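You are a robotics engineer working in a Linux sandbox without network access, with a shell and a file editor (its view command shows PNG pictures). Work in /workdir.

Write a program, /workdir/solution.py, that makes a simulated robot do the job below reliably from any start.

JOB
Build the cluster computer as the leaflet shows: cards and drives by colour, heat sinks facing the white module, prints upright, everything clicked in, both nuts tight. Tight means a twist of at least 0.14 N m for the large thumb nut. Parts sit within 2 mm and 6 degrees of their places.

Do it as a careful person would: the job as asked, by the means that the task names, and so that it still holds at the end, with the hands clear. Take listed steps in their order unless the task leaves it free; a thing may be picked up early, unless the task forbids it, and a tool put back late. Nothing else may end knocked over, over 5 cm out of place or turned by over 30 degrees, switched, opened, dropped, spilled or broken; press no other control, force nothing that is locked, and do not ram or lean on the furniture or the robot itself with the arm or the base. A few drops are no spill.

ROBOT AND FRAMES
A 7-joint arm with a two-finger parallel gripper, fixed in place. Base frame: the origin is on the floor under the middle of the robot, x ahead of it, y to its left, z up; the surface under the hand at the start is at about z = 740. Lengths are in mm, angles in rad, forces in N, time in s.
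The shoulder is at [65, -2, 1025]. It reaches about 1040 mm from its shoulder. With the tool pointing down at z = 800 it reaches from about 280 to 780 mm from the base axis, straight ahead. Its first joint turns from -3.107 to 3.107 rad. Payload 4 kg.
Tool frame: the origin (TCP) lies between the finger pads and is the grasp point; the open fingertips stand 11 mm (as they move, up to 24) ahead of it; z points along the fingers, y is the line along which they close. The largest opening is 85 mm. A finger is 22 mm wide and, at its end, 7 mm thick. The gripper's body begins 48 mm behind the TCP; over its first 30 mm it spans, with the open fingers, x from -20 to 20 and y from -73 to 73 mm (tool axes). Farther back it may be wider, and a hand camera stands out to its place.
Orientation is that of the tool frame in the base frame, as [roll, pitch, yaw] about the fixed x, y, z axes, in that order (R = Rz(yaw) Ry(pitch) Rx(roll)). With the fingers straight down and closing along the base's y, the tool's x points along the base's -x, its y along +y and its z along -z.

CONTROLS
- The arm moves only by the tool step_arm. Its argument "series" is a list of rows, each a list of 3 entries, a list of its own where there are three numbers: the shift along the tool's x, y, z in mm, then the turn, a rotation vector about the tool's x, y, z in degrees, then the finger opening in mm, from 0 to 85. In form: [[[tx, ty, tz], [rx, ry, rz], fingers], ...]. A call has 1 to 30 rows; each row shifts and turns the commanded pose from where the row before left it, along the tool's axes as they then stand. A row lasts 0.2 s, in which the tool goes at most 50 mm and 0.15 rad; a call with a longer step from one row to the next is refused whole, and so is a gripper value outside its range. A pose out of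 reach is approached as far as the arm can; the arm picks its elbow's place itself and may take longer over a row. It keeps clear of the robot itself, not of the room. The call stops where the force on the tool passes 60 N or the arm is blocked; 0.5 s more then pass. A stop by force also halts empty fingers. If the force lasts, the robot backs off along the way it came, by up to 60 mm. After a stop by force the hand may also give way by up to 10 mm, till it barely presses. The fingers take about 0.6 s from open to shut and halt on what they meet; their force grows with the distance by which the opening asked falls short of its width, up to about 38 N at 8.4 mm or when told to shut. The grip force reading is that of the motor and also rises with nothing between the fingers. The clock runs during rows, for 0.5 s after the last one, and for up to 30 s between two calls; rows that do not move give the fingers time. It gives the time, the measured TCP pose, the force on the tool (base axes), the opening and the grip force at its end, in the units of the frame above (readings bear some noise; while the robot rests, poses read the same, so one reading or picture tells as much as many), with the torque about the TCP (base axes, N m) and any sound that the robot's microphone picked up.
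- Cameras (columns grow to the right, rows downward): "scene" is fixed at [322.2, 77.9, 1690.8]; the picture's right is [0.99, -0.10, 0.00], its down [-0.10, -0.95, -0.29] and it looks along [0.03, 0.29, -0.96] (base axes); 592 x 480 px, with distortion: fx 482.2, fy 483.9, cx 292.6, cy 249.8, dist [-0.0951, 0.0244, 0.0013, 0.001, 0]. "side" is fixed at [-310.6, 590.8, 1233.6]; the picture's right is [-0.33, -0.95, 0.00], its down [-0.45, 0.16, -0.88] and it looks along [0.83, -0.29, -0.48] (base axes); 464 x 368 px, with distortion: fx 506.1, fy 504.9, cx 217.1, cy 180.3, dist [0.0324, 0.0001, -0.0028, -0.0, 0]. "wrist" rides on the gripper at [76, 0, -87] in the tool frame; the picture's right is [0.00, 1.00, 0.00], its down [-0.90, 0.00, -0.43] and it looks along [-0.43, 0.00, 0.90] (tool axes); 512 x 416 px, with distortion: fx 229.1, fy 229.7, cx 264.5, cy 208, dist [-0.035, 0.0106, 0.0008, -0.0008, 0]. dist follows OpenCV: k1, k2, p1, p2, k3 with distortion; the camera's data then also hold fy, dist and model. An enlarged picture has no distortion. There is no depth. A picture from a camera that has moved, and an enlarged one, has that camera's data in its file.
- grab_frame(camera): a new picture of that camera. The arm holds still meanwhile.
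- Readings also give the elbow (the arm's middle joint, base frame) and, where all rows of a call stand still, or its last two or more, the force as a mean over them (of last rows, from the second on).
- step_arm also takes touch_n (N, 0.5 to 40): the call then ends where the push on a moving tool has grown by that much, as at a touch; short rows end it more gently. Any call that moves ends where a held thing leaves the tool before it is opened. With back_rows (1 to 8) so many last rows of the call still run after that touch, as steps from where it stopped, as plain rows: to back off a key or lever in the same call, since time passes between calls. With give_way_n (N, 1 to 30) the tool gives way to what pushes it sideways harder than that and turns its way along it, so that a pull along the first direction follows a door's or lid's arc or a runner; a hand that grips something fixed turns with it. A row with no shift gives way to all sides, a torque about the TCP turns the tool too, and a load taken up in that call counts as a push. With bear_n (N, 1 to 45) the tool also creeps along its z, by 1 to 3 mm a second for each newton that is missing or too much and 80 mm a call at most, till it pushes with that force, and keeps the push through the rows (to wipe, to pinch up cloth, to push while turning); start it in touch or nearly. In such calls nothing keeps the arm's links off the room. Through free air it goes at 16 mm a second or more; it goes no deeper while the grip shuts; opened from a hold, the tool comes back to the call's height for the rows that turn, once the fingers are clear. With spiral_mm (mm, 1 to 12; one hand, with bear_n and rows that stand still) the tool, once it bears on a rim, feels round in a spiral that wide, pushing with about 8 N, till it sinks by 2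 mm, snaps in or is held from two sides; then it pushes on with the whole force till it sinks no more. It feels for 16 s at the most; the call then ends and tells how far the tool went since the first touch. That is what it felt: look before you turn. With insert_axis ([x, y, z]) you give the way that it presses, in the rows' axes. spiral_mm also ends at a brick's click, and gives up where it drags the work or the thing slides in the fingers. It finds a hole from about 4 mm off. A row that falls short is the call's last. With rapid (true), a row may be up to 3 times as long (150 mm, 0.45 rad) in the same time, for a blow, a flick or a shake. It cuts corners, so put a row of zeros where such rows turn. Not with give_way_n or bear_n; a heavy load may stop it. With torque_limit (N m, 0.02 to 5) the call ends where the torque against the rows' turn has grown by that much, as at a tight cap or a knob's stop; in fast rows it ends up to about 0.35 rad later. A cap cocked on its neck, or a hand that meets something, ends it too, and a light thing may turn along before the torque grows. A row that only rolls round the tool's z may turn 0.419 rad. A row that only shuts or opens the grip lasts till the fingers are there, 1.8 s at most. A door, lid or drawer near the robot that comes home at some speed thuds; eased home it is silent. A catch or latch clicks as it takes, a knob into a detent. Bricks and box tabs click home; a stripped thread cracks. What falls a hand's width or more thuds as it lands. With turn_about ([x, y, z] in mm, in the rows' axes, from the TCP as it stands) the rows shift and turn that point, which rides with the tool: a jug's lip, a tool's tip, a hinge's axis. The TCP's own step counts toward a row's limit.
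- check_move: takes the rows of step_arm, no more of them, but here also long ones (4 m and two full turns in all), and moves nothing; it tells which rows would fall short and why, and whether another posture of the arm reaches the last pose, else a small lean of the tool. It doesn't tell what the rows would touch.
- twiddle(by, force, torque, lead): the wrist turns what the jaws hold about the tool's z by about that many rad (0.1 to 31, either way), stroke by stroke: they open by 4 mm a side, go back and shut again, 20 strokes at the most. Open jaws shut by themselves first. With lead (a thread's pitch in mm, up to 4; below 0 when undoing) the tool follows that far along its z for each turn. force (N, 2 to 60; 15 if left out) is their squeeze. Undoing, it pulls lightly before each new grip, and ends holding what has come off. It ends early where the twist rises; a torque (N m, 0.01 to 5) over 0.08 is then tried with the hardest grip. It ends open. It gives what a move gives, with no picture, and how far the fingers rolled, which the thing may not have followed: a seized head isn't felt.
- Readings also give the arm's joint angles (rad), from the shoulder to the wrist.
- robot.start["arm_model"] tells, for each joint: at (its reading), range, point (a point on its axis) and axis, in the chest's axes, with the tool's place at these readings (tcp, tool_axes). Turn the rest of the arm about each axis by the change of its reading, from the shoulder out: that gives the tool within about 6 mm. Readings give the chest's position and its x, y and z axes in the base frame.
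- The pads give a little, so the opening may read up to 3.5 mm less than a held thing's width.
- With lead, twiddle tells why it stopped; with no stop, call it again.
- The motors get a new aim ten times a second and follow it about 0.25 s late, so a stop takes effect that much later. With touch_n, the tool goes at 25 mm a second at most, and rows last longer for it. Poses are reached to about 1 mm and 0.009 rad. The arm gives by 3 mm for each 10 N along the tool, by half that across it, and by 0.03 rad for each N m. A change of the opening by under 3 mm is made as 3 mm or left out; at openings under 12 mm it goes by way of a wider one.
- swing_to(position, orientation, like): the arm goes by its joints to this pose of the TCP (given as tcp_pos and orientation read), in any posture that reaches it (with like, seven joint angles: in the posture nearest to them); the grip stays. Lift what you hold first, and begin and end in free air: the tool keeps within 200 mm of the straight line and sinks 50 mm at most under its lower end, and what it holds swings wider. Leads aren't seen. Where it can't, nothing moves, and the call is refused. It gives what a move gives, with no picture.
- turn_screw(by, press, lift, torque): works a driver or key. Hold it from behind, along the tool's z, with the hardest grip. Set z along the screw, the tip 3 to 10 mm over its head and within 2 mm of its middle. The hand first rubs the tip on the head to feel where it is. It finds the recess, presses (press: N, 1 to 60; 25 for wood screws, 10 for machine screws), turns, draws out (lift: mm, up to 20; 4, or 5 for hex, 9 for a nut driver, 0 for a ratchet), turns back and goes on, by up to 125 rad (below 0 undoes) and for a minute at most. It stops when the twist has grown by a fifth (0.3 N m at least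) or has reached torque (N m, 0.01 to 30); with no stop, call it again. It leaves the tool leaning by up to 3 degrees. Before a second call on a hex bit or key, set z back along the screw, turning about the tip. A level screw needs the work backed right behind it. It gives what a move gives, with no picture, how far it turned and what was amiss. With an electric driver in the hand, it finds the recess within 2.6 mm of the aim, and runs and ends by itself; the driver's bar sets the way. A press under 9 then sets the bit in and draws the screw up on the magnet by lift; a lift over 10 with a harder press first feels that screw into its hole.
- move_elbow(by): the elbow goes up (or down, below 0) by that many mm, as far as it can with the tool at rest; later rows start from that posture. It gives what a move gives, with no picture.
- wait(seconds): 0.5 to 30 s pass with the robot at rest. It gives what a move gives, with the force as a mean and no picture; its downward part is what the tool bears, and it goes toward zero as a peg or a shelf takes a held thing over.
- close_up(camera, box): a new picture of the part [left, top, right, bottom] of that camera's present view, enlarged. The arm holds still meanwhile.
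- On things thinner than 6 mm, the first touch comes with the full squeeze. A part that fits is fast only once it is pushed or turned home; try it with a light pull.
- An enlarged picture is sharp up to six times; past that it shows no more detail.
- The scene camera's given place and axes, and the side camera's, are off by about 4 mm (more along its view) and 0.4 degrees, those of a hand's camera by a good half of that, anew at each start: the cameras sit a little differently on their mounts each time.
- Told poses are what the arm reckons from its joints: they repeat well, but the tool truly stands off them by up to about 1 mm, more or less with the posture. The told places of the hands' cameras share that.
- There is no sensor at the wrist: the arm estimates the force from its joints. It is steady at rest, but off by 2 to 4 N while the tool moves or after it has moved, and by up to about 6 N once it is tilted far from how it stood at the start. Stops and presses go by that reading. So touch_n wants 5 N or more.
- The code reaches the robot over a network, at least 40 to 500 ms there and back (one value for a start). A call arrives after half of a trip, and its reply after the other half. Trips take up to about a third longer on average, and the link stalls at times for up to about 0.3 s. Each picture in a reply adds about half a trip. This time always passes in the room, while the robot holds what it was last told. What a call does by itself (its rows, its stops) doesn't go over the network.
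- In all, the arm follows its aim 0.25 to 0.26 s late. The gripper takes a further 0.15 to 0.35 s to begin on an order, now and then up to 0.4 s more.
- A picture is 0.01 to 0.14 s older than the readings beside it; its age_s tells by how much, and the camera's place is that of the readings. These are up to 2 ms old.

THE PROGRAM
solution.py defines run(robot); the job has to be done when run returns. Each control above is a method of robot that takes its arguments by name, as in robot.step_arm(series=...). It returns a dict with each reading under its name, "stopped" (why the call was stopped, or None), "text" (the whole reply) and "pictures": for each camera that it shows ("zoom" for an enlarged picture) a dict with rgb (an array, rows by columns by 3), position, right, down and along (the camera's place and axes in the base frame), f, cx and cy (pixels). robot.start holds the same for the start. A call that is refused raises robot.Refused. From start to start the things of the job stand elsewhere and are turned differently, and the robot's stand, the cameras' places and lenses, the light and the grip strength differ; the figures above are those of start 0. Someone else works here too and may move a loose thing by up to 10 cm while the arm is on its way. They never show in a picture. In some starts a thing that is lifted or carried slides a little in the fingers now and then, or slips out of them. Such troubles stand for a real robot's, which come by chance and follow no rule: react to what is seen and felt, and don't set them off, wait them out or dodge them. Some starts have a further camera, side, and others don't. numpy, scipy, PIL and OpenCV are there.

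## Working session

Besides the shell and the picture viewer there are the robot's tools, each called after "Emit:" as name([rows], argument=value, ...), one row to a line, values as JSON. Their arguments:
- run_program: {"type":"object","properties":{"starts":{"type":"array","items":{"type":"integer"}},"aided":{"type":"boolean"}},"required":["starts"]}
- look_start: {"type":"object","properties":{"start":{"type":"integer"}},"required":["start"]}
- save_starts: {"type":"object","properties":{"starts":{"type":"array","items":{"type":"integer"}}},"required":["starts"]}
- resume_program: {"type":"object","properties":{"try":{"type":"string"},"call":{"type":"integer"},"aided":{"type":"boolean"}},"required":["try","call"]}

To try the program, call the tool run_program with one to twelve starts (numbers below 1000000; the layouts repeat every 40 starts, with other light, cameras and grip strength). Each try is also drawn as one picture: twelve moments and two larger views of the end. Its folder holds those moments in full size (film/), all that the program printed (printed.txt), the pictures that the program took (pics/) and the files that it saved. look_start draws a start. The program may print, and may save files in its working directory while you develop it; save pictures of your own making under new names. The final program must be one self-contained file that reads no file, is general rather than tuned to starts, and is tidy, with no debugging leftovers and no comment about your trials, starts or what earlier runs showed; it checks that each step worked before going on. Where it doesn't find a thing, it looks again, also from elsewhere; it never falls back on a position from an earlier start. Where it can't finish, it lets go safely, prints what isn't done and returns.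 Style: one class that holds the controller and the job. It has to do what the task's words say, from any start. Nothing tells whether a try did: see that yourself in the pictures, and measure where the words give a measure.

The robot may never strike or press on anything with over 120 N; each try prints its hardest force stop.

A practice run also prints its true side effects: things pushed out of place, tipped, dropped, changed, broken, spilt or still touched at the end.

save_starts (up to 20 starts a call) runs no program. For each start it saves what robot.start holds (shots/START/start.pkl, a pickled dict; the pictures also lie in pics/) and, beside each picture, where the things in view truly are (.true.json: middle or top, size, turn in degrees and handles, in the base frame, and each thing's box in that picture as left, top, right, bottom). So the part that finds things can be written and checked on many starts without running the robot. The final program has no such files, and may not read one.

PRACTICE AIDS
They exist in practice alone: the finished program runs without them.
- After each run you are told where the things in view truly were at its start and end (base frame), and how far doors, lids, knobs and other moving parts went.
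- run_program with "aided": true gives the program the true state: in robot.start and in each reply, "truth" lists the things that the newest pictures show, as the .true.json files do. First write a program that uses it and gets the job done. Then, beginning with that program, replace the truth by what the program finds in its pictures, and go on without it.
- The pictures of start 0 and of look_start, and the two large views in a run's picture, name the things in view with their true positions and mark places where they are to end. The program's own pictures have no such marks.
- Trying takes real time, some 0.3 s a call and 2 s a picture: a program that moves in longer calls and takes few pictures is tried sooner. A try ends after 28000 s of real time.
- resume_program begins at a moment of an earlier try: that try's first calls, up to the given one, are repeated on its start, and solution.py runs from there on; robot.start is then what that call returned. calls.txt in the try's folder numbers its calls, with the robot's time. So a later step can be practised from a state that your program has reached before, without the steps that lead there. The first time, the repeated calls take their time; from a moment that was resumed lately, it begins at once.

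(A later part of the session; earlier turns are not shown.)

```bash
cd /workdir; sed -n 330,620p src/d_job.py
```

```text
        choices = [at @ pose(turn=2 * np.pi * turn / part.turns * Z) for turn in range(part.turns)]
        choices.sort(key=lambda choice: abs(posture(choice @ tool)[5] - posture(self.tool)[5]))
        best = (np.inf, None)
        for rank, choice in enumerate(choices):
            if best[0] > 0.05 * rank:
                cost = 0.05 * rank + self.strain(choice @ tool, gap, others, lift)
                best = min(best, (cost, choice), key=lambda pair: pair[0])
        return best

    def plan(self, part):
        """Chooses the hold that suits both where a part lies and its seat."""
        best, least = None, np.inf
        for hold in sorted(part.holds, key=lambda hold: hold.cost):
            if hold.cost >= least:
                break
            cost, source = self.best_pose(part, part.at, hold.grip, hold.gap, 30)
            if hold.cost + cost < least:
                cost += self.best_pose(part, self.chassis @ part.seat, hold.tool, hold.width + 6, part.entry + 10)[0]
                if hold.cost + cost < least:
                    best, least = (hold, source), hold.cost + cost
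        if best is None:
            part.at, part.hint = None, part.at[:3, 3]
            raise Trouble('the hand has no room to take it')
        self.hold, part.at = best

    # ------------------------------------------------------------ taking a part

    def confirm(self, part, spread):
        """Checks in a close picture that a loose part is still where it was seen, and refines its pose."""
        view = self.look(bounds(part.shape, part.at, 2 * spread))
        found = settle(part, part.at, [view], self.surroundings(apart_from=part), spread)
        if found.support < SURE or found.match < 0.25:
            part.decoys.append(apply(part.at, part.key.centre))
            part.at, part.hint = None, part.at[:3, 3]
            raise Trouble('it is not where it was seen')
        step, part.at = offset(part.at, found.at), found.at
        return norm(step[:3]) < 2 * spread and norm(step[3:]) < 0.2

    def take(self, part):
        """Picks a part up."""
        if part.at is None:
            self.hunt(part)
        for _ in range(3):
            self.plan(part)
            self.gap = self.hold.gap
            self.travel(drawn_in(backed(part.at @ self.hold.grip, 55)))
            if self.confirm(part, 4.0):
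                break
        self.move(backed(part.at @ self.hold.grip, 30))
        if not self.nudge(part.at @ self.hold.grip, touch_n=LIGHT_TOUCH):
            raise Trouble('the fingers met something beside it')
        self.confirm(part, 2.0)
        if norm(offset(self.tool, part.at @ self.hold.grip)[:3]) > 1.8:
            self.nudge(part.at @ self.hold.grip, touch_n=LIGHT_TOUCH)
        step = offset(self.hold.grip, inv(part.at) @ self.tool) * (1, 0, 1, 0, 1, 0)
        self.set_gap(0.0)
        if not -4 < self.state['finger_gap'] - self.hold.width < 2.5:
            raise Trouble('the fingers did not close on it squarely')
        self.held, self.in_hand = part, inv(moved(self.hold.tool, step))
        self.gripped = self.in_hand
        if not self.move(raised(self.tool, part.stand + 15), stride=10):
            raise Trouble('it would not come up')

    def feel(self, view, others):
        """Measures how the held part sits between the fingers, where it may have slid."""
        def fitted(start, spread, widths):
            return fit(self.held.shape, start, [view], others, spread, frame, widths)

        frame, start = view.tool @ pose(15 * Z), view.tool @ self.gripped
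        found = fitted(start, (1.0, 0.7, 1.0, 0.01, 0.02, 0.01), (1.0, 0.5, 0.3))
        slid = max((fitted(frame @ pose(down * Z, pitch * Y) @ inv(frame) @ start, (4, 0.7, 4, 0.01, 0.1, 0.01),
                           (3.0, 1.5, 0.7, 0.3)) for down in (0, 6) for pitch in (0, -0.2, 0.2)),
                   key=lambda other: other.support)
        if slid.support > max(found.support + 0.07, 0.4):
            found, self.gripped = slid, inv(view.tool) @ slid.at
        self.in_hand = inv(view.tool) @ found.at
        return found

    def let_go(self):
        """Opens the fingers and draws them back."""
        self.held = None
        self.set_gap(self.hold.width + 6)
        self.draw_back(45)

    def put_back(self):
        """Sets the held part down where it was taken from."""
        part = self.held
        self.travel(drawn_in(raised(part.at @ inv(self.in_hand), part.stand + 15)))
        self.feel(self.look(bounds(part.shape, self.tool @ self.in_hand, 8)), ())
        self.nudge(raised(part.at @ inv(self.in_hand), part.stand + 5))
        self.move(raised(self.tool, -part.stand - 15), touch_n=LIGHT_TOUCH, stride=3)
        part.at = self.tool @ self.in_hand
        self.let_go()

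    # ------------------------------------------------------------ building a part in

    def sight(self, seat, reach=1.0):
        """Measures the held part and its seat in one picture; gives the tool pose that has the part seated."""
        part, assembly = self.held, self.assembly()
        around = apply(self.chassis @ seat, 25 * reach * np.array([X, Y, -X, -Y]))
        view = self.look(np.vstack([around] + [bounds(part.shape, at, 3) for at in (self.tool @ self.in_hand, self.chassis @ seat)]))
        held = self.feel(view, [(assembly, self.chassis)])
        found = fit(assembly, self.chassis, [view], [(part.shape, held.at)],
                    (reach, reach, 0.3, 0.002, 0.002, 0.005 * reach), self.chassis @ seat, (reach, reach / 2, 0.5, 0.3))
        if found.support < 0.36 and reach > 1:
            centre = self.chassis[:3, 3]
            if not self.spot_chassis(self.peer(centre, posture(self.tool)[5], 380), centre, 180):
                raise Trouble('the chassis is not where it was')
            raise Trouble('the chassis has been moved')
        self.place_chassis((found.at + self.chassis) / 2)
        return found.at @ seat @ inv(self.in_hand)

    def short_of(self, seated):
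        """How far the held part is from its seat: sideways, and in height."""
        step = (self.tool @ self.in_hand - seated @ self.in_hand)[:3, 3]
        return norm(step[:2]), step[2]

    def bring(self, part):
        """Carries the held part to the chassis and lines it up just over its seat; gives that seat."""
        for _ in range(2):
            cost, goal = self.best_pose(part, self.chassis @ part.seat, inv(self.in_hand), self.hold.width, part.entry + 5)
            if goal is None or cost == np.inf:
                self.put_back()
                raise Trouble('it has slid too far in the fingers')
            seat, before = inv(self.chassis) @ goal, self.in_hand
            self.travel(self.aloft(raised(goal, part.entry + 10) @ inv(self.in_hand)))
            seated = self.sight(seat, 2.0)
            if norm(offset(before, self.in_hand) / (3, 3, 3, 0.05, 0.05, 0.05)) < 1:
                break
        self.move(raised(seated, max(self.short_of(seated)[1] - 25, part.entry + 10)))
        for _ in range(4):
            if not self.nudge(raised(seated, part.entry + 3), stride=15, touch_n=LIGHT_TOUCH):
                self.draw_back(8)
            seated = self.sight(seat)
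            if self.short_of(seated)[0] < 0.6:
                break
        return seat

    def push(self, force):
        """Pushes straight down up to a force."""
        self.move(raised(self.tool, -0.3 * force - 10), stride=2, touch_n=force)

    def feel_in(self, force):
        """Feels round for the opening under the held part, then pushes."""
        self.move(pause=5, bear_n=force, spiral_mm=3.0, insert_axis=(self.tool[:3, :3].T @ -Z).tolist())

    def insert(self, part):
        """Sets the held part into its seat, as far as the grip can push it, and lets go."""
        seat = self.bring(part)
        self.clicked = False
        self.move(raised(self.tool, -part.entry - 12), touch_n=LIGHT_TOUCH, stride=5)
        short = self.short_of(self.sight(seat))[1]
        if short > part.snug and not self.clicked:
            self.feel_in(10)
            short = self.short_of(self.sight(seat))[1]
        allowed = part.snug
        if part.snaps and part.kind != 'backplane' and short < part.snug:
            for force in (13, 19):
                if not self.clicked:
                    self.push(force)
            if not self.clicked:
                self.feel_in(20)
            short, allowed = self.short_of(self.sight(seat))[1], 3.0
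        if short > allowed and not self.clicked:
            raise Trouble('it would not go into its seat')
        part.seated, part.at = True, self.tool @ self.in_hand
        self.let_go()

    def height_in_seat(self, part):
        """Checks that a part which was let go stands in its seat; tells how far over its end place."""
        view = self.look(bounds(part.shape, part.at, 8))
        found = fit(part.shape, part.at, [view], self.surroundings(apart_from=part), (0.7, 0.7, 2, 0.02, 0.02, 0.02),
                    widths=(2.0, 1.0, 0.5, 0.3))
        if found.support < 0.3:
            part.seated, part.at, part.hint = False, None, part.at[:3, 3]
            raise Trouble('it did not stay in its seat')
        return found.at[2, 3] - (self.chassis @ part.seat)[2, 3]

    def press_home(self, part):
        """Presses with shut fingers on a part that stands in its seat."""
        top = pointing_down((SLOTS['green'] * (part.kind == 'backplane'), 0, part.shape.corners[:, 2].max() + finger_reach(0)), 0)
        tool = min((self.chassis @ part.seat @ top @ pose(turn=turn * Z) for turn in (0, np.pi)),
                   key=lambda tool: abs(posture(tool)[5] - posture(self.tool)[5]) + 10 * (not in_reach(tool)))
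        self.gap = 0.0
        self.travel(raised(tool, 30))
        self.move(raised(tool, -6), touch_n=LIGHT_TOUCH, stride=5)
        for force in (30, 40):
            if not self.clicked:
                self.push(force)
        self.draw_back(15)
        part.at = self.chassis @ part.seat
        self.gap = self.hold.width + 6
        self.draw_back(25)

    def tighten(self, part):
        """Runs a nut down its rod in rolls that keep within the wrist's turn, until it resists twice in a row."""
        rod, resisted = (self.chassis @ part.seat)[:3, 3], 0
        for _ in range(24):
            self.gap = 28.0
            tool = pointing_down(np.r_[rod[:2], part.at[2, 3] + 2.5 + finger_reach(20)], bearing(rod) + 2.0)
            if norm(self.tool[:3, 3] - tool[:3, 3]) > 10:
                self.travel(raised(tool, 20))
            roll = posture(self.tool)[5] - posture(tool)[5]
            self.follow([self.tool @ pose(turn=share * roll * Z) for share in np.linspace(0, 1, 2 + int(abs(roll) / 0.4))])
            if not self.move(tool, touch_n=LIGHT_TOUCH):
                raise Trouble('the fingers met something beside it')
            self.note(self.robot.twiddle(by=4.0, lead=NUT_PITCH, torque=NUT_TWIST))
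            part.at = raised(part.at, -NUT_PITCH * self.state['fingers rolled'] / (2 * np.pi))
            part.at[2, 3] = max(part.at[2, 3], rod[2])
            stopped = self.state['stopped'] or ''
            if stopped and 'twist' not in stopped:
                raise Trouble(stopped)
            resisted = resisted + 1 if stopped else 0
            if resisted == 2:
                self.draw_back(45)
                return
        raise Trouble('it would not come tight')

    def secure(self, part):
        """Does what a part in its seat still needs, and checks the outcome."""
        self.height_in_seat(part)
        if part.kind == 'nut':
            self.tighten(part)
        elif part.snaps and not self.clicked:
            self.press_home(part)
        else:
            return
        if self.height_in_seat(part) > 3 and not self.clicked:
            raise Trouble('it stands too high')

    # ------------------------------------------------------------ the job

    def build_in(self, part):
        """Takes one part to its place; after a mishap it clears the hand and goes on from how things stand."""
        for attempt in range(1, 11):
            try:
                if not part.seated:
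                    if not self.held:
                        self.take(part)
                    self.insert(part)
                self.secure(part)
                part.done, part.at = True, self.chassis @ part.seat
                return
            except Trouble as trouble:
                print(f'{part.name}: {trouble}')
                self.recover(part, attempt % 3 == 0)
        raise Trouble(f'the {part.name} could not be built in')

    def recover(self, part, start_over):
        """Takes the hand out of harm's way; to start over, it puts its load back and will try another hold."""
        try:
            if not self.held and self.hold:
                self.set_gap(max(self.gap, self.hold.width + 6))
            self.draw_back(part.entry + 10 if self.held else 45)
            if self.hold and start_over:
                self.hold.cost += 2
                if self.held:
                    self.put_back()
        except Trouble as trouble:
            print(f'{part.name}: {trouble}')

    def build(self):
        try:
            self.find_chassis()
            self.calibrate()
            self.survey()
            for part in self.parts:
                self.inspect_hint(part)
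            for part in self.parts:
                self.build_in(part)
        except Trouble as trouble:
            print(f'Stopping: {trouble}.')
        self.retire()
        missing = [part.name for part in self.parts if not part.done]
        print(f'Not built in: {", ".join(missing)}.' if missing else 'The cluster computer is built.')

    def retire(self):
        """Leaves the hand empty and high over the work."""
        try:
            if self.held:
                self.put_back()
            self.move(self.aloft(self.tool, 80))
        except Trouble as trouble:
            print(f'While clearing the hand: {trouble}.')


def run(robot):
    Builder(robot).build()
```

```bash
cd /workdir; cat w/devlog.py w/dev.py w/mk.sh w/brief.sh w/mont.py w/show.py; ls runs; ls runs/023_start210
```

```text
# ===== development only
import time, pickle, os, traceback, sys
np.set_printoptions(suppress=True, precision=2, linewidth=220)
START = int(os.getcwd().split('start')[-1]) if 'start' in os.getcwd() else 0
LOG = open('log.txt', 'w'); T0 = time.time(); CNT = SimpleNamespace(call=0, pic=0, fit=0); _print = print
def log(*a): _print(*a, file=LOG, flush=True)
def print(*a): log('!!!', f'#{CNT.call}', *a); _print(*a)
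def deg(v): return np.round(np.asarray(v) * [1, 1, 1, 57.3, 57.3, 57.3], 2)
def pp(f): return np.r_[f[:3, 3], np.degrees([heading(f), np.arccos(min(1, abs(f[2, 2])))])].round(1)
def extra(st):
    known = ('clock', 'tcp_pos', 'orientation', 'force', 'wrist_torque', 'finger_gap', 'grasp_force', 'joint', 'elbow', 'chest', 'mean force', 'stops so far')
    return ' | '.join(l for l in st['text'].split('\n') if not l.startswith(known))
class Spy:
    def __init__(s, r): s.r = r; s.start = r.start; s.Refused = r.Refused
    def __getattr__(s, n):
        def f(**k):
            CNT.call += 1; out = getattr(s.r, n)(**k)
            if n not in ('close_up', 'grab_frame', 'step_arm'): log(f'  #{CNT.call}', n, {a: np.round(b, 2).tolist() for a, b in k.items() if a != 'series'}, out.get('tcp_pos'), 'F', out.get('force'), 'T', out.get('wrist_torque'), out.get('finger_gap'), f"t={out.get('clock')}", extra(out))
            elif n == 'step_arm' and extra(out): log(f'  #{CNT.call} says', extra(out).replace('the force on the tool changed by as much as was asked; the commanded pose now lies on the row\'s line, as far along as the tool got', 'touch'))
            elif 'heard' in out['text']: log(f'  #{CNT.call} says', out['text'])
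            return out
        return f
_fit = fit
def overlay(v, items, others=()):
    im = np.clip(v.rgb * 1.25, 0, 255).astype(np.uint8)
    for th, at, col in items:
        pl = edges_in_view(th, at, v, others)[0]
        for p in project(v, apply(at, pl)): cv2.circle(im, (int(p[0] * 16), int(p[1] * 16)), 13, col, -1, cv2.LINE_AA, 4)
    return im
def mark(v, thing, at, others=()):
    if not hasattr(v, 'n'): return
    base = getattr(v, 'drawn', None); im = overlay(v, [(thing, at, (255, 0, 255) if base is None else (0, 255, 255))], others)
    if base is not None: im = np.where((im != np.clip(v.rgb * 1.25, 0, 255).astype(np.uint8)).any(2)[..., None], im, base)
    v.drawn = im; os.makedirs('ov', exist_ok=True); cv2.imwrite(f'ov/{v.n:03d}.jpg', im[..., ::-1])
FITS = []
def fit(thing, at, views, others, spread, frame=None, *a, **k):
    r = _fit(thing, at, views, others, spread, frame, *a, **k)
    who = sys._getframe(1).f_code.co_name
    if who == 'fitted': FITS.append(r)
    elif who not in ('settle', 'leaflet'):
        log(f'    fit[{who}] pic{getattr(views[-1], "n", "?")} step', deg(r.step), f'sup {r.support:.2f} n {r.seen:.0f} at', pp(r.at)); mark(views[-1], thing, r.at, others)
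    return r
_settle = settle
def settle(part, at, views, others, spread):
    r = _settle(part, at, views, others, spread)
    if sys._getframe(1).f_code.co_name == 'confirm':
        log(f'    confirm pic{views[-1].n} step', deg(offset(at, r.at)), f'sup {r.support:.2f} match {r.match:.2f} n {r.seen:.0f} at', pp(r.at)); mark(views[-1], part.shape, r.at, others)
    return r
_search = search
def search(part, *a):
    r = _search(part, *a); seen = []
    for f in r:
        if all(norm((f.at - g.at)[:3, 3]) > 8 for g in seen): seen.append(f)
    log('    search', part.name, ' | '.join(f'{f.score:.2f} ({f.support:.2f}/{f.match:.2f}) {pp(f.at)[[0, 1, 3]].round()}' for f in seen[:3])); return r
KEEP = ('at', 'hint', 'decoys', 'seated', 'done')
class Dev(Builder):
    def __init__(s, robot, state=None):
        spy = Spy(robot)
        if state: spy.start = {**robot.start, 'pictures': pickle.load(open('/workdir/shots/0/start.pkl', 'rb'))['pictures']}
        Builder.__init__(s, spy)
        if state: s.restore(f'/workdir/runs/{state}.pkl'); s.note(robot.start)
    def follow(s, poses, **k):
        goal = poses[-1]; ok = None
        try: ok = Builder.follow(s, poses, **k)
        finally: log(f'  #{CNT.call} move', pp(goal), 'miss', deg(offset(goal, s.tool)), {a: b for a, b in k.items() if a != 'insert_axis'} or '', 'F', s.state['force'], 'gap', s.state['finger_gap'], f"t={s.state['clock']}", '' if ok else 'STOP')
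        return ok
    def enlarge(s, *a, **k):
        v = Builder.enlarge(s, *a, **k); CNT.pic += 1; v.n = CNT.call
        os.makedirs('views', exist_ok=True)
        pickle.dump(dict(n=v.n, camera=v.camera, told=v.told, f=v.f, centre=v.centre, rgb=v.rgb, tool=v.tool, gap=s.state['finger_gap'], chassis=s.chassis, in_hand=s.in_hand, gripped=s.gripped, mat=s.mat, leaflets=[l[1] for l in s.leaflets], held=s.held and s.held.name, parts=[(p.name, p.at, p.done) for p in s.parts]), open(f'views/{v.n:03d}.pkl', 'wb'))
        return v
    def save(s, tag):
        d = {k: v for k, v in vars(s).items() if k not in ('robot', 'parts', 'held', 'state', 'chassis_shape', 'leaflets')}
        d['_parts'] = [{k: v for k, v in vars(p).items() if k in KEEP} for p in s.parts]; d['_leaflets'] = [l[1] for l in s.leaflets]
        d['_held'] = None if s.held is None else [p is s.held for p in s.parts].index(True)
        d['_call'] = CNT.call; pickle.dump(d, open(f'state_{tag}.pkl', 'wb')); log(f'== saved {tag} at call {CNT.call} t={s.state["clock"]} real {time.time() - T0:.0f} cpu {time.process_time():.0f} joints', s.state['joint angles'])
    def restore(s, f):
        d = pickle.load(open(f, 'rb'))
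        for p, q in zip(s.parts, d.pop('_parts')): vars(p).update(q)
        CNT.call = d.pop('_call'); h = d.pop('_held'); s.held = None if h is None else s.parts[h]; s.leaflets = [(leaflet_shape(130, 3), at) for at in d.pop('_leaflets')]
        vars(s).update(d); s.state = s.robot.start
    def build_in(s, part):
        k = [p is part for p in s.parts].index(True); s.save(str(k)); log('=====', k, part.name); Builder.build_in(s, part)
    def recover(s, part, *a):
        s.save(f'c{CNT.call}'); Builder.recover(s, part, *a)
    def carry_on(s, last=99):
        try:
            for k, part in enumerate(s.parts):
                if not part.done and k <= last: s.build_in(part)
        except Trouble as trouble: print(f'Stopping: {trouble}.')
        s.retire()
    def orbit(s, heights=(260, 290, 260, 290)):
        centre = apply(s.chassis, (0, 10, 20)); V = []
        for twist, h in zip((-2.0, -0.7, 0.7, 2.0), heights):
            s.travel(s.viewpoint(centre, twist, h)); V.append(s.look(bounds(s.assembly(), s.chassis, 3))); log('orbit', V[-1].n)
        ch = _fit(s.chassis_shape, s.chassis, V, [(p.shape, p.at) for p in s.parts if p.done], (2, 2, 1, .002, .002, .01)).at
        for p in s.parts:
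            if p.done:
                r = _fit(p.shape, ch @ p.seat, V, s.surroundings(apart_from=p), (2, 2, 3, .03, .03, .03 if p.turns < 3 else 1e-4)); log('   END', p.name, deg(r.step), f'sup {r.support:.2f} n {r.seen:.0f}')
    def feel(s, view, others):
        FITS.clear(); g = s.gripped; r = Builder.feel(s, view, others)
        log(f'    feel pic{view.n} sup {FITS[0].support:.2f} wide {max(f.support for f in FITS[1:]):.2f} n {r.seen:.0f} in hand', deg(offset(s.hold.tool, inv(s.in_hand))), 'SLID' if s.gripped is not g else ''); mark(view, s.held.shape, r.at, others); return r
    def sight(s, seat, *a):
        m = Builder.sight(s, seat, *a); log('    sight miss', deg(offset(m @ s.in_hand, s.tool @ s.in_hand))); return m
    def height_in_seat(s, part):
        h = Builder.height_in_seat(s, part); log(f'    height in seat {h:.1f} clicked {s.clicked}'); return h
    def plan(s, part):
        t0 = time.process_time(); Builder.plan(s, part); h = s.hold
        log('    plan', h.width, h.tool[:3, 3], f'cost {h.cost:.2f} gap {h.gap}', posture(part.at @ h.grip), f'{time.process_time() - t0:.1f}s')
    def calibrate(s):
        Builder.calibrate(s); log('calibrated', pp(s.chassis), deg(offset(np.eye(4), s.camera_error)), s.mat)
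    def survey(s):
        log('survey'); Builder.survey(s); log('  leaflets', [pp(l[1]) for l in s.leaflets], 'unknown', [p.name for p in s.parts if p.at is None])
def guarded(f):
    try: f()
    except Exception: log(traceback.format_exc()); _print('EXC', traceback.format_exc().splitlines()[-1])
import sys,pickle,glob,json
sys.path.insert(0,'/workdir/w')
from show import tile
import numpy as np
np.set_printoptions(suppress=True,precision=2,linewidth=160)
for f in sorted(glob.glob('/workdir/src/[a-c]_*.py')): exec(compile(open(f).read(),f,'exec'))
def rawview(pic,gap=85,tool=None,fix=np.eye(4)):
    R=np.c_[pic['right'],pic['down'],pic['along']]; u,_,vt=np.linalg.svd(R)
    told=pose(pic['position'],u@vt)
    img=cv2.GaussianBlur(pic['rgb'].astype(np.float32),(0,0),1.0)
    v=SimpleNamespace(told=told,camera=told@fix,f=pic['f'],centre=np.array([pic['cx'],pic['cy']]),image=img,rgb=pic['rgb'],cover=[])
    if tool is not None: v.cover=[(hand_shape(gap,False),tool)]; v.tool=tool
    return v
def toolpose(r): return pose(r['tcp_pos'],Rotation.from_euler('xyz',r['orientation']).as_matrix())
def ortho(v,at,xr,yr,z,s):
    xs=np.arange(xr[0],xr[1],1/s); ys=np.arange(yr[1],yr[0],-1/s)
    G=np.stack(list(np.meshgrid(xs,ys))+[np.full((len(ys),len(xs)),float(z))],-1)
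    im=sample(v.rgb,project(v,apply(at,G))).copy()
    return im
def grid(im,xr,yr,s,step=10):
    o=im.copy()
    for x in np.arange(np.ceil(xr[0]/step)*step,xr[1],step): cv2.line(o,(int(round((x-xr[0])*s)),0),(int(round((x-xr[0])*s)),9999),(255,255,0) if x else (255,0,0),1)
    for y in np.arange(np.ceil(yr[0]/step)*step,yr[1],step): cv2.line(o,(0,int(round((yr[1]-y)*s))),(9999,int(round((yr[1]-y)*s))),(255,255,0) if y else (255,0,0),1)
    return cv2.addWeighted(o,0.25,im,0.75,0)
def draw(v,items,s=1,others=(),gain=1.0):
    im=cv2.resize(np.clip(v.rgb*gain,0,255).astype(np.uint8),None,fx=s,fy=s,interpolation=cv2.INTER_CUBIC)
    for th,at in items:
        pl,_,w,_=edges_in_view(th,at,v,[o for o in list(items)+list(others) if o[1] is not at])
        for p in (project(v,apply(at,pl))+0.5)*s-0.5: cv2.circle(im,(int(p[0]*16),int(p[1]*16)),14,(255,0,255),-1,cv2.LINE_AA,4)
    return im
def bundle(build,P,free,views,at,dofs=(0,1,5),fix=np.eye(4),fixfree=False,widths=(2,1.2,0.8,0.5,0.35,0.25,0.25),per_view=0,verbose=True,others=()):
    """fit model params, pose, hand-eye (and small per-view shifts)"""
    P=dict(P); nv=len(views); pv=np.zeros((nv,6))
    def cams(fix,pv):
        for v,q in zip(views,pv): v.camera=moved(v.told@fix,q)
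    for w in widths:
        cams(fix,pv); th=build(**P)
        F=[edge_search(th,at,v,others,3*w) for v in views]
        for it in range(3):
            cams(fix,pv); n00=len(th.edges); th=build(**P)
            if len(th.edges)!=n00: break
            A=[];b=[];W=[]
            ths=[build(**{**P,k:P[k]+1e-3}) for k in free] if it==0 else ths; th0=th if it==0 else th0
            for iv,f in enumerate(F):
                if f is None: continue
                def pl(t):
                    eye=apply(inv(at),f.view.camera[:3,3]); e=t.edges[f.number]
                    ax=e[:,:3]-e[:,9:10]*(e[:,3:6]+e[:,6:9]); ray=unit(eye-ax); a=(ray*e[:,3:6]).sum(1); bb=(ray*e[:,6:9]).sum(1)
                    out=np.where(((a>0)&(bb>0))[:,None],e[:,3:6]+e[:,6:9],abs(bb)[:,None]*e[:,3:6]+abs(a)[:,None]*e[:,6:9])
                    return ax+e[:,9:10]*unit(out)
                if len(th.edges)!=(n0:=getattr(f,'n0',len(th.edges))): continue
                f.n0=n0
                f.place=pl(th); p0=pl(th0)
                e,t=edge_errors(f,at,w); J=edge_slopes(f,at,at)
                Jp=np.array([((pl(x)-p0)*J[:,:3]).sum(1)/1e-3 if len(x.edges)==n0 else 0*e for x in ths]).reshape(len(free),len(e)).T
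                rel=inv(f.view.camera)@at; loc=apply(rel,f.place); push=J[:,:3]@rel[:3,:3].T
                Jc=-np.c_[push,np.cross(loc,push)]
                Jv=np.zeros((len(e),6*nv)); Jv[:,6*iv:6*iv+6]=Jc
                A.append(np.c_[J[:,list(dofs)],Jp,Jc,Jv]);b.append(e);W.append(t)
            if not A: break
            A=np.vstack(A);b=np.concatenate(b);W=np.concatenate(W)/max(w,0.3)**2
            nd,nf=len(dofs),len(free)
            pri=np.r_[np.full(nd,1e-4),np.full(nf,0.5),(1/np.array([3,3,3,.01,.01,.01])**2 if fixfree else np.full(6,1e12)),np.tile(1/np.array([per_view+1e-6]*3+[per_view/400+1e-9]*3)**2,nv)]
            cur=np.r_[np.zeros(nd+nf),offset(np.eye(4),fix)*fixfree,pv.ravel()]
            H=A.T@(A*W[:,None])+np.diag(pri); d=np.linalg.solve(H,A.T@(W*b)-pri*cur)
            s=np.zeros(6); s[list(dofs)]=d[:nd]; at=moved(at,s)
            for k,x in zip(free,d[nd:nd+nf]): P[k]+=x
            fix=moved(fix,d[nd+nf:nd+nf+6]); pv+=d[nd+nf+6:].reshape(nv,6)
    cams(fix,pv)
    if verbose:
        sd=np.sqrt(np.diag(np.linalg.inv(H)))
        print('at',at[:3,3],np.degrees(Rotation.from_matrix(at[:3,:3]).as_euler('xyz')),'rms',np.sqrt((W*b*b).sum()/W.sum()).round(3),'trust',(W.mean()*max(w,.3)**2).round(2))
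        print(' '.join(f'{k}={P[k]:.2f}' for k in free))
        if fixfree: print('fix',offset(np.eye(4),fix)*[1,1,1,57.3,57.3,57.3])
    return P,at,fix,pv
def loadview(run,n):
    d=pickle.load(open(glob.glob(f'/workdir/runs/{run:03d}_*/views/{n:03d}.pkl')[0],'rb'))
    v=SimpleNamespace(**d); v.image=cv2.GaussianBlur(v.rgb.astype(np.float32),(0,0),1.0); v.cover=[(hand_shape(round(min(v.gap,85)),False),v.tool)]
    return v
def loadviews(d,ns=None):
    out=[]
    for f in sorted(glob.glob(f'/workdir/runs/{d}/views/*.pkl')):
        if ns is not None and int(f[-7:-4]) not in ns: continue
        v=SimpleNamespace(**pickle.load(open(f,'rb'))); v.image=cv2.GaussianBlur(v.rgb.astype(np.float32),(0,0),1.0); v.cover=[(hand_shape(round(min(v.gap,85)),False),v.tool)]
        out.append(v)
    return out
from lay import things
def truth_parts(start):
    P=kit(); ch=None
    for t in things(start%40):
        at=pose(np.r_[t['centre'][:2],t['foot_top_z'][0]],np.radians(t['yaw'])*Z); n=t['name'].split()
        if n[-1]=='chassis': ch=at@pose(-10*Y); continue
        for p in P:
            if p.at is None and p.name.split()[-1]==n[-1] and (len(p.name.split())==1 or p.name.split()[0]==n[0]):
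                p.at=at@pose(-2*X) if n[-1]=='card' else at@pose(turn=np.pi*Z*(n[-1]=='guide')); p.tilt=t['tilt']
                if n[-1]=='backplane': p.at[2,3]=t['centre'][2]-6.3
                break
    return ch,P
def prep(V):
    m=mat_tone(V)
    for v in V: v.maps={}; v.mat=m
    return m
def sceneview(d):
    p=pickle.load(open(f'/workdir/runs/{d}/scene0.pkl','rb')); p=p.get('pictures',{'zoom':p})['zoom']; v=rawview(p); prep([v]); return v
def surveyed(d):
    V=loadviews(d,range(7,15)); m=prep(V); ch=V[0].chassis; L=[]
    while len(L)<2 and (at:=leaflet(V,apply(ch,(0,20,0)))) is not None:
        L.append((leaflet_shape(60,8),at)); cover(V,L[-1:])
    V2=loadviews(d,range(3,7))
    for v in V2: v.maps={}; v.mat=m; v.camera=v.told@inv(V[0].told)@V[0].camera
    cover(V2,L); return V+V2,ch,L
#!/bin/bash
cat /workdir/src/[a-d]_*.py /workdir/w/devlog.py - > /workdir/solution.py
#!/bin/bash
# brief view of a log: parts, troubles, sounds, spirals, slides, end state
grep -E "=====|!!!|heard|spiral|SLID|END|Error|unknown|height in|left the|slip" "$1" | sed -E "s/the commanded pose is now the measured one//; s/ +/ /g; s/move \[[^]]*\] miss \[[^]]*\]//" | cut -c1-${2:-170}
import sys,cv2,numpy as np
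def mont(files,out,cols=3,scale=1.0,crop=None):
    ims=[]
    for f in files:
        im=cv2.imread(f)
        if crop: im=im[crop[1]:crop[3],crop[0]:crop[2]]
        im=cv2.resize(im,None,fx=scale,fy=scale,interpolation=cv2.INTER_CUBIC if scale>1 else cv2.INTER_AREA)
        cv2.putText(im,f[-28:],(3,12),cv2.FONT_HERSHEY_SIMPLEX,0.4,(0,255,255),1)
        ims.append(im)
    h=max(i.shape[0] for i in ims);w=max(i.shape[1] for i in ims)
    rows=(len(ims)+cols-1)//cols
    M=np.zeros((rows*h,cols*w,3),np.uint8)
    for k,i in enumerate(ims):
        M[k//cols*h:k//cols*h+i.shape[0],k%cols*w:k%cols*w+i.shape[1]]=i
    cv2.imwrite(out,M)
if __name__=='__main__':
    mont(sys.argv[4:],sys.argv[1],int(sys.argv[2]),float(sys.argv[3]))
import pickle,sys,cv2,numpy as np
def tile(ims,cols,out='/workdir/w/m.png',scale=1.0,labels=None):
    ims=[cv2.resize(np.ascontiguousarray(i[...,::-1]),None,fx=scale,fy=scale,interpolation=cv2.INTER_AREA if scale<1 else cv2.INTER_CUBIC) for i in ims]
    h=max(i.shape[0] for i in ims);w=max(i.shape[1] for i in ims)
    M=np.zeros(((len(ims)+cols-1)//cols*h,cols*w,3),np.uint8)
    for k,i in enumerate(ims):
        if labels: cv2.putText(i,str(labels[k]),(3,12),cv2.FONT_HERSHEY_SIMPLEX,0.45,(0,255,255),1)
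        M[k//cols*h:k//cols*h+i.shape[0],k%cols*w:k%cols*w+i.shape[1]]=i
    cv2.imwrite(out,M)
003_start0
004_start0
005_start0
006_start0
007_start0
008_start0
009_start0
010_start0
011_start0
011_start14
011_start15
011_start2
011_start5
011_start9
012_start0
013_start0
014_start0
015_start0
015_start120
015_start40
015_start80
017_start0
018_start0
019_start0
020_start168
020_start181
020_start182
020_start40
021_start163
021_start168
021_start169
021_start171
021_start174
021_start181
021_start182
021_start188
021_start189
021_start192
021_start196
021_start199
022_start203
022_start210
022_start217
022_start221
023_start210
calls.txt
film
film.png
log.txt
ov
pics
printed.txt
solution.py
state_0.pkl
state_1.pkl
state_10.pkl
state_11.pkl
state_12.pkl
state_13.pkl
state_14.pkl
state_15.pkl
state_16.pkl
state_17.pkl
state_18.pkl
state_2.pkl
state_3.pkl
state_4.pkl
state_5.pkl
state_6.pkl
state_7.pkl
state_8.pkl
state_9.pkl
state_c49.pkl
views
```

```bash
cd /workdir/runs/023_start210; sed -n 1,140p log.txt | cut -c1-230
```

```text
  #1 swing_to {'position': [381.63, 365.18, 1072.15], 'orientation': [3.14, 0.0, 0.85], 'like': [0.85, 0.4, 0.0, 1.4, 0.0, 1.3, -0.0]} [381.4, 365.0, 1071.7] F [-0.1, -0.6, 0.6] T [-0.09, -0.13, -0.09] 85.1 t=7.4 
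    search chassis 0.72 (0.72/0.94) [370. 334. -47.] | 0.21 (0.30/0.43) [388. 348. 134.]
  #4 move [362.1 378.9 893.  -67.6   0. ] miss [-0.26 -0.97 -0.1  -0.03 -0.    0.16]  F [0.8, 0.2, -1.7] gap 85.1 t=12.9 
    fit[calibrate] pic5 step [-3.84 -3.15  0.36 -0.    0.   -0.15] sup 0.81 n 532 at [365.6 334.4 740.4 -47.3   0. ]
  #6 move [345.8 336.5 953.    6.9   0. ] miss [-0.52  0.2   0.13  0.09  0.29 -0.02]  F [-0.5, 0.7, 0.3] gap 85.1 t=16.7 
  #8 move [375.9 299.2 893.   87.1   0. ] miss [-0.01  0.53 -0.63 -0.21 -0.11 -0.24]  F [-0.7, -1.0, 0.3] gap 85.1 t=20.6 
  #10 move [408.6 330.3 953.  161.6   0. ] miss [-0.46 -0.38  0.12 -0.21 -0.    0.16]  F [-0.1, -1.7, 0.7] gap 85.1 t=24.3 
calibrated [368.4 335.6 740.  -47.6   0. ] [-2.52 -0.68  0.72 -0.04 -0.26  0.28] [ 4.99 -0.03  0.02]
survey
  #12 move [ 178.1  355.2 1053.    71.6    0. ] miss [-0.7  -0.46 -0.15  0.09 -0.17 -0.05]  F [0.3, -0.1, 0.9] gap 85.1 t=28.6 
  #15 move [ 257.8  520.7 1053.   104.5    0. ] miss [ 0.16  0.41  1.18 -0.21 -0.4   0.22]  F [0.4, -1.1, -0.5] gap 85.1 t=31.9 
  #18 move [ 392.   569.3 1050.4   59.8    5. ] miss [ 0.38 -0.84 -0.08  0.24 -0.19 -0.35]  F [-0.3, 1.5, 0.3] gap 85.1 t=35.5 
  #21 move [ 589.7  394.5 1050.8   36.7    4. ] miss [-0.72  0.69 -0.97 -0.17  0.3   0.3 ]  F [0.1, 0.7, -1.6] gap 85.1 t=38.9 
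  #24 move [ 518.5  266.1 1052.3   -5.2    0. ] miss [ 0.2  -0.43  0.28  0.21 -0.11  0.01]  F [0.2, 0.8, 0.3] gap 85.1 t=42.3 
  #27 move [ 382.5  166.8 1052.4   27.3    0. ] miss [ 0.05 -0.08  0.37 -0.09 -0.    0.07]  F [-1.2, -0.1, -0.3] gap 85.1 t=45.5 
    search backplane 0.67 (0.67/0.85) [231. 291. 110.] | 0.11 (0.51/0.12) [240. 269. -72.]
    search white module 0.73 (0.73/0.99) [538. 137.  51.] | 0.55 (0.63/0.52) [207. 354. -71.] | 0.55 (0.55/0.86) [346. 586.  34.]
    search orange module 0.80 (0.80/0.95) [481. 219. 130.] | 0.44 (0.44/0.71) [ 817.  319. -128.] | 0.36 (0.46/0.47) [255. 234. -93.]
    search guide 0.74 (0.74/0.98) [366. 556. 126.] | 0.69 (0.69/0.89) [ 128.  407. -141.] | 0.38 (0.38/0.66) [296.  72.   1.]
    search fan 0.82 (0.82/1.00) [604. 313.  81.] | 0.59 (0.59/1.00) [241. 127. 106.] | 0.49 (0.49/1.00) [256. 107. 122.]
    search red card 0.64 (0.65/0.59) [281. 497. -43.] | 0.36 (0.41/0.53) [ 837.  336. -155.]
    search yellow card 0.76 (0.76/0.88) [238. 538. -41.] | 0.06 (0.33/0.11) [271. 267. 109.]
    search green card 0.57 (0.57/0.73) [304. 477. -43.] | 0.18 (0.48/0.23) [ 228.  321. -102.] | 0.13 (0.45/0.17) [227. 313. -69.]
    search blue card 0.59 (0.59/0.60) [259. 517. -42.] | 0.09 (0.48/0.11) [214. 339. -68.]
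    search pillar 0.70 (0.70/0.97) [492. 423.  -0.] | 0.70 (0.70/0.98) [460. 453.   0.] | 0.52 (0.52/1.00) [532. 273.  -0.]
    search plate 0.70 (0.70/1.00) [376. 166. 135.] | 0.40 (0.40/0.68) [253. 129. 135.] | 0.33 (0.33/0.67) [786. 188. 132.]
    search nut 0.61 (0.61/0.88) [507. 362.  -0.] | 0.59 (0.59/0.86) [549. 390.  -0.] | 0.51 (0.51/0.84) [ 88. 574.  -0.]
    search red drive 0.33 (0.70/0.28) [539. 237. 130.]
    search yellow drive 0.67 (0.67/0.60) [583. 192. 143.]
    search green drive 0.16 (0.51/0.19) [198. 347.  25.] | 0.16 (0.44/0.22) [213. 362. 108.] | 0.16 (0.59/0.16) [516. 260. 121.]
    search blue drive 0.53 (0.67/0.48) [561. 215. 140.]
  leaflets [array([552.7, 453.8, 739.8, -42.5,  60. ]), array([164.2, 843.4, 740.1, -44.8,  60. ])] unknown ['red drive', 'green drive']
  #30 move [512.6 249.4 962.4 -25.2   0. ] miss [-0.26 -0.67 -0.01  0.03  0.17 -0.15]  F [0.8, 0.3, -0.1] gap 85.1 t=71.0 
  #33 move [532.9 208.4 962.4  77.9   0. ] miss [-0.35  0.1  -1.05 -0.32  0.11 -0.09]  F [-2.0, 0.7, 0.5] gap 85.1 t=75.9 
    search red drive 
  #36 move [185.2 353.9 962.3  15.5   0. ] miss [-0.03 -0.02 -0.07 -0.09  0.17 -0.07]  F [-0.6, 0.6, -0.8] gap 85.1 t=80.4 
  #39 move [227.4 336.1 962.2 118.6   0. ] miss [-0.13 -0.42  0.23  0.03  0.29  0.22]  F [0.2, -0.5, 0.3] gap 85.1 t=85.1 
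    search green drive 0.31 (0.37/0.50) [331. 484. 134.] | 0.15 (0.35/0.26) [233. 221. 138.] | 0.01 (0.33/0.03) [217. 226. 122.]
== saved 0 at call 41 t=85.1 real 107 cpu 26 joints [0.894, 0.265, -0.258, 1.85, 0.075, 1.033, 0.885]
===== 0 backplane
    plan 56 [-0.   -0.   17.16] cost 0.00 gap 66.0 [  0.9  331.44 770.55   0.14  -0.01  -2.12] 0.9s
  #42 move [236.5 290.5 825.4 -70.1   8.1] miss [ 1.61  0.77 -0.29  0.1   0.27 -0.  ]  F [-0.4, -0.3, -0.1] gap 66.4 t=94.5 
    confirm pic43 step [-1.35 -0.13 -2.13 -0.57  0.15 -0.05] sup 0.68 match 0.70 n 480 at [231.6 289.8 751.3 109.9   7.7]
  #44 move [234.8 288.8 798.2 -70.1   7.7] miss [ 0.01 -0.19 -0.13  0.03  0.17 -0.17]  F [0.3, 1.1, 0.5] gap 66.1 t=96.2 
  #45 move [233.2 288.2 768.3 -70.    7.5] miss [-0.46 -0.1   0.68  0.01 -0.01  0.11] {'touch_n': 8.0} F [0.0, -0.2, 1.3] gap 66.1 t=98.2 
    confirm pic46 step [-0.22  0.2   0.14 -0.21 -0.03 -0.  ] sup 0.69 match 0.62 n 468 at [231.5 289.5 751.4 109.9   7.6]
  #47 move [233.1 288.6 767.7 -70.1   7.6] miss [-0.34 -0.43 -0.43  0.14 -0.   -0.06]  F [-0.1, -0.4, 1.6] gap 56.0 t=100.9 
  #48 move [233.4 289.  794.1 -70.    7.6] miss [ 0.35  0.23  0.07  0.12 -0.    0.06]  F [-0.2, 0.3, -2.5] gap 56.0 t=102.3 
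  #49 says stopped in row 5: the held thing left the tool; the commanded pose is now the measured one
  #49 move [368.8 335.2 879.7 132.4   0.1] miss [  54.75 -124.61   -7.41  -10.34    2.02 -166.72]  F [-0.1, 0.5, -0.6] gap 40.3 t=104.2 STOP
!!! #49 backplane: it slipped out of the fingers
== saved c49 at call 49 t=104.2 real 128 cpu 28 joints [1.196, 0.309, 0.374, 2.112, -0.347, 0.77, -1.642]
  #50 move [239.9 291.5 887.2 -60.7   7.3] miss [-0.09 -0.05  0.01 -0.   -0.    0.  ]  F [0.0, 0.0, -0.7] gap 61.9 t=106.0 
  #51 move [241.4 292.4 932.2 -60.7   7.3] miss [-0.04  0.41  0.19  0.12 -0.    0.06]  F [0.3, 0.0, -0.5] gap 61.9 t=107.4 
  #52 move [210.9 288.  962.3   6.7   0. ] miss [ 0.46  0.3  -0.46 -0.09  0.   -0.07]  F [0.5, -1.3, -0.8] gap 61.9 t=110.6 
  #55 move [249.9 264.  962.4 109.9   0. ] miss [ 0.46  0.33 -0.17 -0.32  0.   -0.01]  F [1.0, 0.6, 0.6] gap 61.9 t=115.6 
    search backplane 0.65 (0.65/0.83) [233. 292. 108.] | 0.09 (0.42/0.12) [243. 265. -70.] | 0.08 (0.42/0.11) [244. 267. -67.]
    plan 56 [-0.   -0.   17.16] cost 0.00 gap 66.0 [  0.88 348.12 767.71   0.16   0.04  -2.13] 0.7s
  #58 move [241.7 292.9 822.3 -71.9   9.6] miss [ 0.73  0.25 -0.11 -0.36 -0.09 -0.28]  F [-0.6, 2.8, 0.6] gap 66.1 t=127.0 
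    confirm pic59 step [ 0.39  0.26  0.3  -2.93 -0.35  0.35] sup 0.69 match 0.71 n 481 at [232.6 292.3 751.2 108.4   8.1]
  #60 move [236.3 291.4 798.1 -71.6   8.1] miss [-0.31 -0.22  0.37  0.2   0.25  0.06]  F [-1.3, -0.4, -0.3] gap 66.1 t=128.8 
  #61 move [234.4 290.7 768.2 -71.6   7.8] miss [-0.43 -0.45  0.04  0.   -0.    0.  ] {'touch_n': 8.0} F [1.1, -0.8, 0.1] gap 66.1 t=130.8 
    confirm pic62 step [-0.26 -0.06  0.15 -0.6   0.11 -0.02] sup 0.70 match 0.62 n 472 at [232.8 292.1 751.3 108.4   7.7]
  #63 move [234.3 290.9 768.  -71.7   7.8] miss [-0.07 -0.33 -0.17  0.26 -0.   -0.04]  F [1.0, -0.8, -0.1] gap 56.0 t=133.6 
  #64 move [234.6 291.1 794.2 -71.6   7.7] miss [ 0.65 -0.24 -0.7  -0.   -0.   -0.  ]  F [1.4, -0.7, -0.6] gap 56.0 t=135.1 
  #66 move [368.7 335.3 879.7 132.4   0.1] miss [ 0.52  0.27  0.8  -0.09  0.14  0.03]  F [-0.1, -1.2, 1.2] gap 56.0 t=143.0 
    feel pic67 sup 0.69 wide 0.69 n 465 in hand [-0.42 -0.29 -0.03 -0.16  0.12 -0.03] 
    fit[sight] pic67 step [ 0.69 -0.34 -0.11 -0.03 -0.   -0.37] sup 0.63 n 73 at [368.6 334.9 739.9 -47.9   0. ]
    sight miss [ -1.3    0.75 105.95  -0.01   0.3    0.24]
  #68 move [368.7 334.4 853.5 132.1   0.2] miss [-0.38 -0.79 -0.1   0.33 -0.29 -0.31]  F [-0.7, -0.9, -1.0] gap 56.0 t=145.0 
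  #69 move [368.7 334.4 782.6 132.1   0.2] miss [ 0.32  0.38 -0.34  0.16 -0.23  0.09] {'touch_n': 8.0} F [-0.1, 0.3, 1.3] gap 56.0 t=148.7 
    feel pic70 sup 0.70 wide 0.69 n 466 in hand [-0.42 -0.32 -0.12 -0.2   0.13 -0.06] 
    fit[sight] pic70 step [ 0.23  0.64 -0.16 -0.02  0.03  0.02] sup 0.64 n 114 at [369.2 335.5 739.9 -47.7   0. ]
    sight miss [-0.05 -0.52 10.27 -0.12 -0.09 -0.41]
  #71 says stopped in row 4: touch
  #71 move [368.8 334.7 763.9 131.9   0.1] miss [  0.15   0.53 -10.23  -0.03  -0.17  -0.2 ] {'touch_n': 8.0} F [-1.0, 0.5, 1.9] gap 56.0 t=151.2 STOP
    feel pic72 sup 0.69 wide 0.69 n 440 in hand [-0.39 -0.26 -0.12 -0.1   0.04 -0.03] 
    fit[sight] pic72 step [-0.23  0.33 -0.32 -0.02  0.07  0.06] sup 0.68 n 146 at [368.9 335.8 739.7 -47.7   0.1]
    sight miss [ 0.06  0.06  1.18  0.02 -0.08 -0.24]
  #73 move [369.1 335.3 773.7 132.1   0.1] miss [ 0.01 -0.23 -0.38 -0.27  0.26  0.29]  F [-1.7, 0.0, 0.6] gap 61.9 t=153.6 
  #74 move [368.7 334.9 819.  131.8   0.5] miss [ 0.1   0.79  0.    0.   -0.    0.  ]  F [-1.3, -1.5, 0.3] gap 61.9 t=155.0 
    fit[height_in_seat] pic75 step [ 0.03 -0.12  0.06 -0.08 -0.08  0.04] sup 0.65 n 435 at [369.  335.6 756.4 -47.9   0.1]
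    height in seat 0.9 clicked False
  #76 move [377.6 325.9 822.4 132.3   0. ] miss [-0.32 -0.99 -0.27  0.02 -0.11  0.  ]  F [-0.2, 0.5, -0.4] gap 0.0 t=157.2 
  #77 says stopped in row 8: touch
  #77 move [377.6 325.9 786.4 132.3   0. ] miss [-0.37 -0.5  -6.77  0.09 -0.11  0.  ] {'touch_n': 8.0} F [0.0, -0.2, 0.7] gap 0.0 t=159.6 STOP
  #78 says heard: snap | stopped in row 10: touch
  #78 move [377.5 325.3 774.2 132.3   0.1] miss [ -0.15   0.54 -17.8   -0.07  -0.     0.  ] {'touch_n': 30} F [-0.3, 1.2, 2.5] gap 0.0 t=162.5 STOP
  #79 move [378.  325.6 807.  132.3   0.1] miss [-0.35  0.08  0.6  -0.    0.    0.  ]  F [0.3, -1.0, -1.3] gap 0.0 t=163.5 
  #80 move [378.3 325.4 831.4 132.3   0.1] miss [ 0.68 -0.61 -0.4  -0.11  0.    0.  ]  F [0.0, 1.2, -1.1] gap 61.9 t=164.7 
    fit[height_in_seat] pic81 step [ 0.37  0.03 -0.37 -0.16 -0.21  0.08] sup 0.66 n 438 at [369.2 335.3 755.1 -47.6   0.3]
    height in seat -0.4 clicked True
== saved 1 at call 81 t=164.7 real 206 cpu 34 joints [0.641, 0.623, -0.23, 1.777, 0.197, 0.761, 1.337]
===== 1 white module
    plan 34 [ 0.    0.   35.06] cost 0.00 gap 44.0 [  0.28 497.33 774.84  -0.    -0.     0.62] 0.1s
  #82 move [538.  137.4 829.8  51.4   0.1] miss [ 1.    0.85 -0.82 -0.14 -0.15 -0.1 ]  F [0.7, 0.0, 0.1] gap 43.9 t=169.2 
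    confirm pic83 step [ 0.79 -1.47  0.1   0.    0.   -1.83] sup 0.83 match 0.97 n 77 at [539.8 137.  739.9  49.6   0.1]
  #84 move [539.7 137.1 804.9  49.6   0.1] miss [-0.23 -0.83 -0.5  -0.26 -0.09 -0.1 ]  F [1.6, 2.0, 0.7] gap 43.9 t=170.7 
  #85 move [539.7 137.1 774.9  49.7   0.3] miss [ 0.37  0.46  0.1   0.11 -0.    0.  ] {'touch_n': 8.0} F [-0.3, 0.8, 1.7] gap 43.9 t=172.7 
    confirm pic86 step [-0.1  -0.36  0.23  0.   -0.    0.06] sup 0.80 match 0.89 n 78 at [540.  136.7 740.1  49.6   0.1]
  #87 move [540.3 137.1 774.9  49.7   0.2] miss [ 0.08  0.11 -0.4  -0.13  0.09  0.03]  F [-0.5, 0.8, 1.6] gap 34.0 t=175.3 
  #88 move [540.4 137.  790.3  49.7   0.3] miss [ 0.14  0.01  0.2  -0.    0.   -0.  ]  F [0.0, -1.5, -0.3] gap 34.0 t=176.5 
  #89 move [414.3 285.7 894.9 -47.7   0.1] miss [-0.03 -0.22 -0.39  0.32 -0.16  0.08]  F [-0.8, -0.6, -1.0] gap 34.0 t=180.8 
    feel pic90 sup 0.77 wide 0.79 n 47 in hand [ 0.62 -0.2   0.33  0.01 -0.67 -0.  ] 
    fit[sight] pic90 step [-0.78  0.14 -0.08  0.02  0.03  0.12] sup 0.66 n 466 at [368.4 336.2 740.  -47.6   0. ]
    sight miss [  0.75  -0.3  103.22   0.12  -0.37  -0.24]
  #91 move [414.1 286.3 870.6 -47.6   0.7] miss [ 0.39  0.34  0.9  -0.13  0.19  0.2 ]  F [1.4, -0.4, -0.4] gap 34.0 t=182.5 
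  #92 move [414.1 286.5 801.4 -47.8   0.5] miss [-0.59  0.11  0.1   0.   -0.06 -0.  ] {'touch_n': 8.0} F [0.1, -0.7, 0.6] gap 34.0 t=186.0 
    feel pic93 sup 0.75 wide 0.77 n 37 in hand [ 0.62 -0.18  0.32  0.02 -0.44 -0.02] 
    fit[sight] pic93 step [ 0.5  -0.25 -0.03  0.    0.   -0.04] sup 0.76 n 114 at [368.8 335.4 740.  -47.7   0. ]
    sight miss [-1.76 -0.24  9.14 -0.21  0.19 -0.13]
  #94 move [414.6 285.5 801.4 -47.8   0.7] miss [ 0.13 -0.53 -0.23  0.09  0.12 -0.01] {'touch_n': 8.0} F [-0.6, -0.4, -0.2] gap 34.0 t=187.8 
    feel pic95 sup 0.75 wide 0.77 n 36 in hand [ 0.57 -0.2   0.3   0.01 -0.34 -0.  ] 
    fit[sight] pic95 step [ 0.26  0.07 -0.03 -0.    0.    0.03] sup 0.77 n 125 at [368.9 335.4 740.  -47.6   0. ]
    sight miss [ 0.19  0.22  9.06 -0.19  0.28 -0.17]
  #96 says stopped in row 4: touch
  #96 move [415.1 285.6 783.5 -47.8   0.6] miss [ -0.67  -0.6  -13.89   0.09   0.1   -0.02] {'touch_n': 8.0} F [-0.9, 0.3, 3.3] gap 34.0 t=190.0 STOP
    feel pic97 sup 0.75 wide 0.77 n 35 in hand [ 0.43 -0.2   0.33  0.02 -0.18 -0.01] 
    fit[sight] pic97 step [ 0.12 -0.06 -0.02  0.   -0.   -0.04] sup 0.77 n 122 at [368.9 335.4 740.  -47.7   0. ]
    sight miss [-0.46  0.76  5.21 -0.2   0.47 -0.11]
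  #98 says stopped in row 5: touch
  #98 move [415.  286.4 783.7 -47.8   0.7] miss [  0.1   -0.08 -13.57   0.27  -0.04  -0.06] {'touch_n': 13} F [-0.9, 1.1, 3.2] gap 34.0 t=192.5 STOP
  #99 says stopped in row 7: touch
  #99 move [415.2 286.3 781.6 -47.7   0.7] miss [ -0.03   0.25 -15.3    0.28  -0.23  -0.11] {'touch_n': 19} F [-2.3, 1.2, 2.3] gap 34.0 t=194.7 STOP
  #100 says the tool went since the first touch: [-0.6, 0.0, -4.9] | heard: snap | stopped in row 5: it sank and bears again, or is held from two sides; the commanded pose is now the measured one
  #100 move [415.1 286.  796.9 -47.6   1. ] miss [-0.62  0.35  4.61 -0.28  0.92  0.28] {'bear_n': 20, 'spiral_mm': 3.0} F [0.7, 0.2, 1.7] gap 34.0 t=203.7 STOP
    feel pic101 sup 0.71 wide 0.72 n 31 in hand [ 0.2  -0.18  0.29  0.01  0.17 -0.  ] 
    fit[sight] pic101 step [-0.07  0.04  0.    0.    0.   -0.01] sup 0.79 n 107 at [368.8 335.6 740.  -47.7   0. ]
    sight miss [-0.33  0.23 -0.39 -0.05  0.24 -0.2 ]
  #102 move [414.3 286.3 792.1 -47.9   0.1] miss [ 0.09  0.04 -0.12  0.12  0.08  0.03]  F [0.7, 0.1, 0.3] gap 39.6 t=205.7 
  #103 move [414.3 286.2 837.2 -47.9   0.1] miss [ 0.14 -0.08  0.4   0.   -0.    0.  ]  F [0.9, -0.8, 1.0] gap 39.6 t=207.2 
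    fit[height_in_seat] pic104 step [ 0.05 -0.08  0.45  0.07  0.22 -0.15] sup 0.80 n 67 at [413.9 286.3 757.8 -48.    0.5]
    height in seat 0.1 clicked True
== saved 2 at call 104 t=207.2 real 258 cpu 35 joints [1.018, 0.635, 0.517, 1.791, -0.412, 0.822, -1.136]
===== 2 orange module
    plan 34 [ 0.    0.   35.06] cost 0.00 gap 44.0 [  0.48 473.88 775.18   0.    -0.     1.79] 0.1s
  #105 move [481.  218.4 830.2 129.9   0.2] miss [-0.23  0.49  0.3  -0.35 -0.08 -0.07]  F [1.2, 0.1, -0.5] gap 43.6 t=213.8 
    confirm pic106 step [-1.56 -0.88  0.02  0.    0.   -0.02] sup 0.82 match 0.91 n 77 at [482.8 218.  740.1 129.9   0.2]
  #107 move [482.7 217.8 805.2 129.9   0.2] miss [ 0.5  -0.24 -0.9  -0.07  0.04  0.02]  F [-0.5, -0.1, 0.0] gap 43.6 t=215.2 
  #108 move [482.8 217.8 775.2 129.9   0.3] miss [ 0.14  0.56  0.6   0.   -0.    0.  ] {'touch_n': 8.0} F [1.8, -0.1, -0.9] gap 43.6 t=217.3 
```

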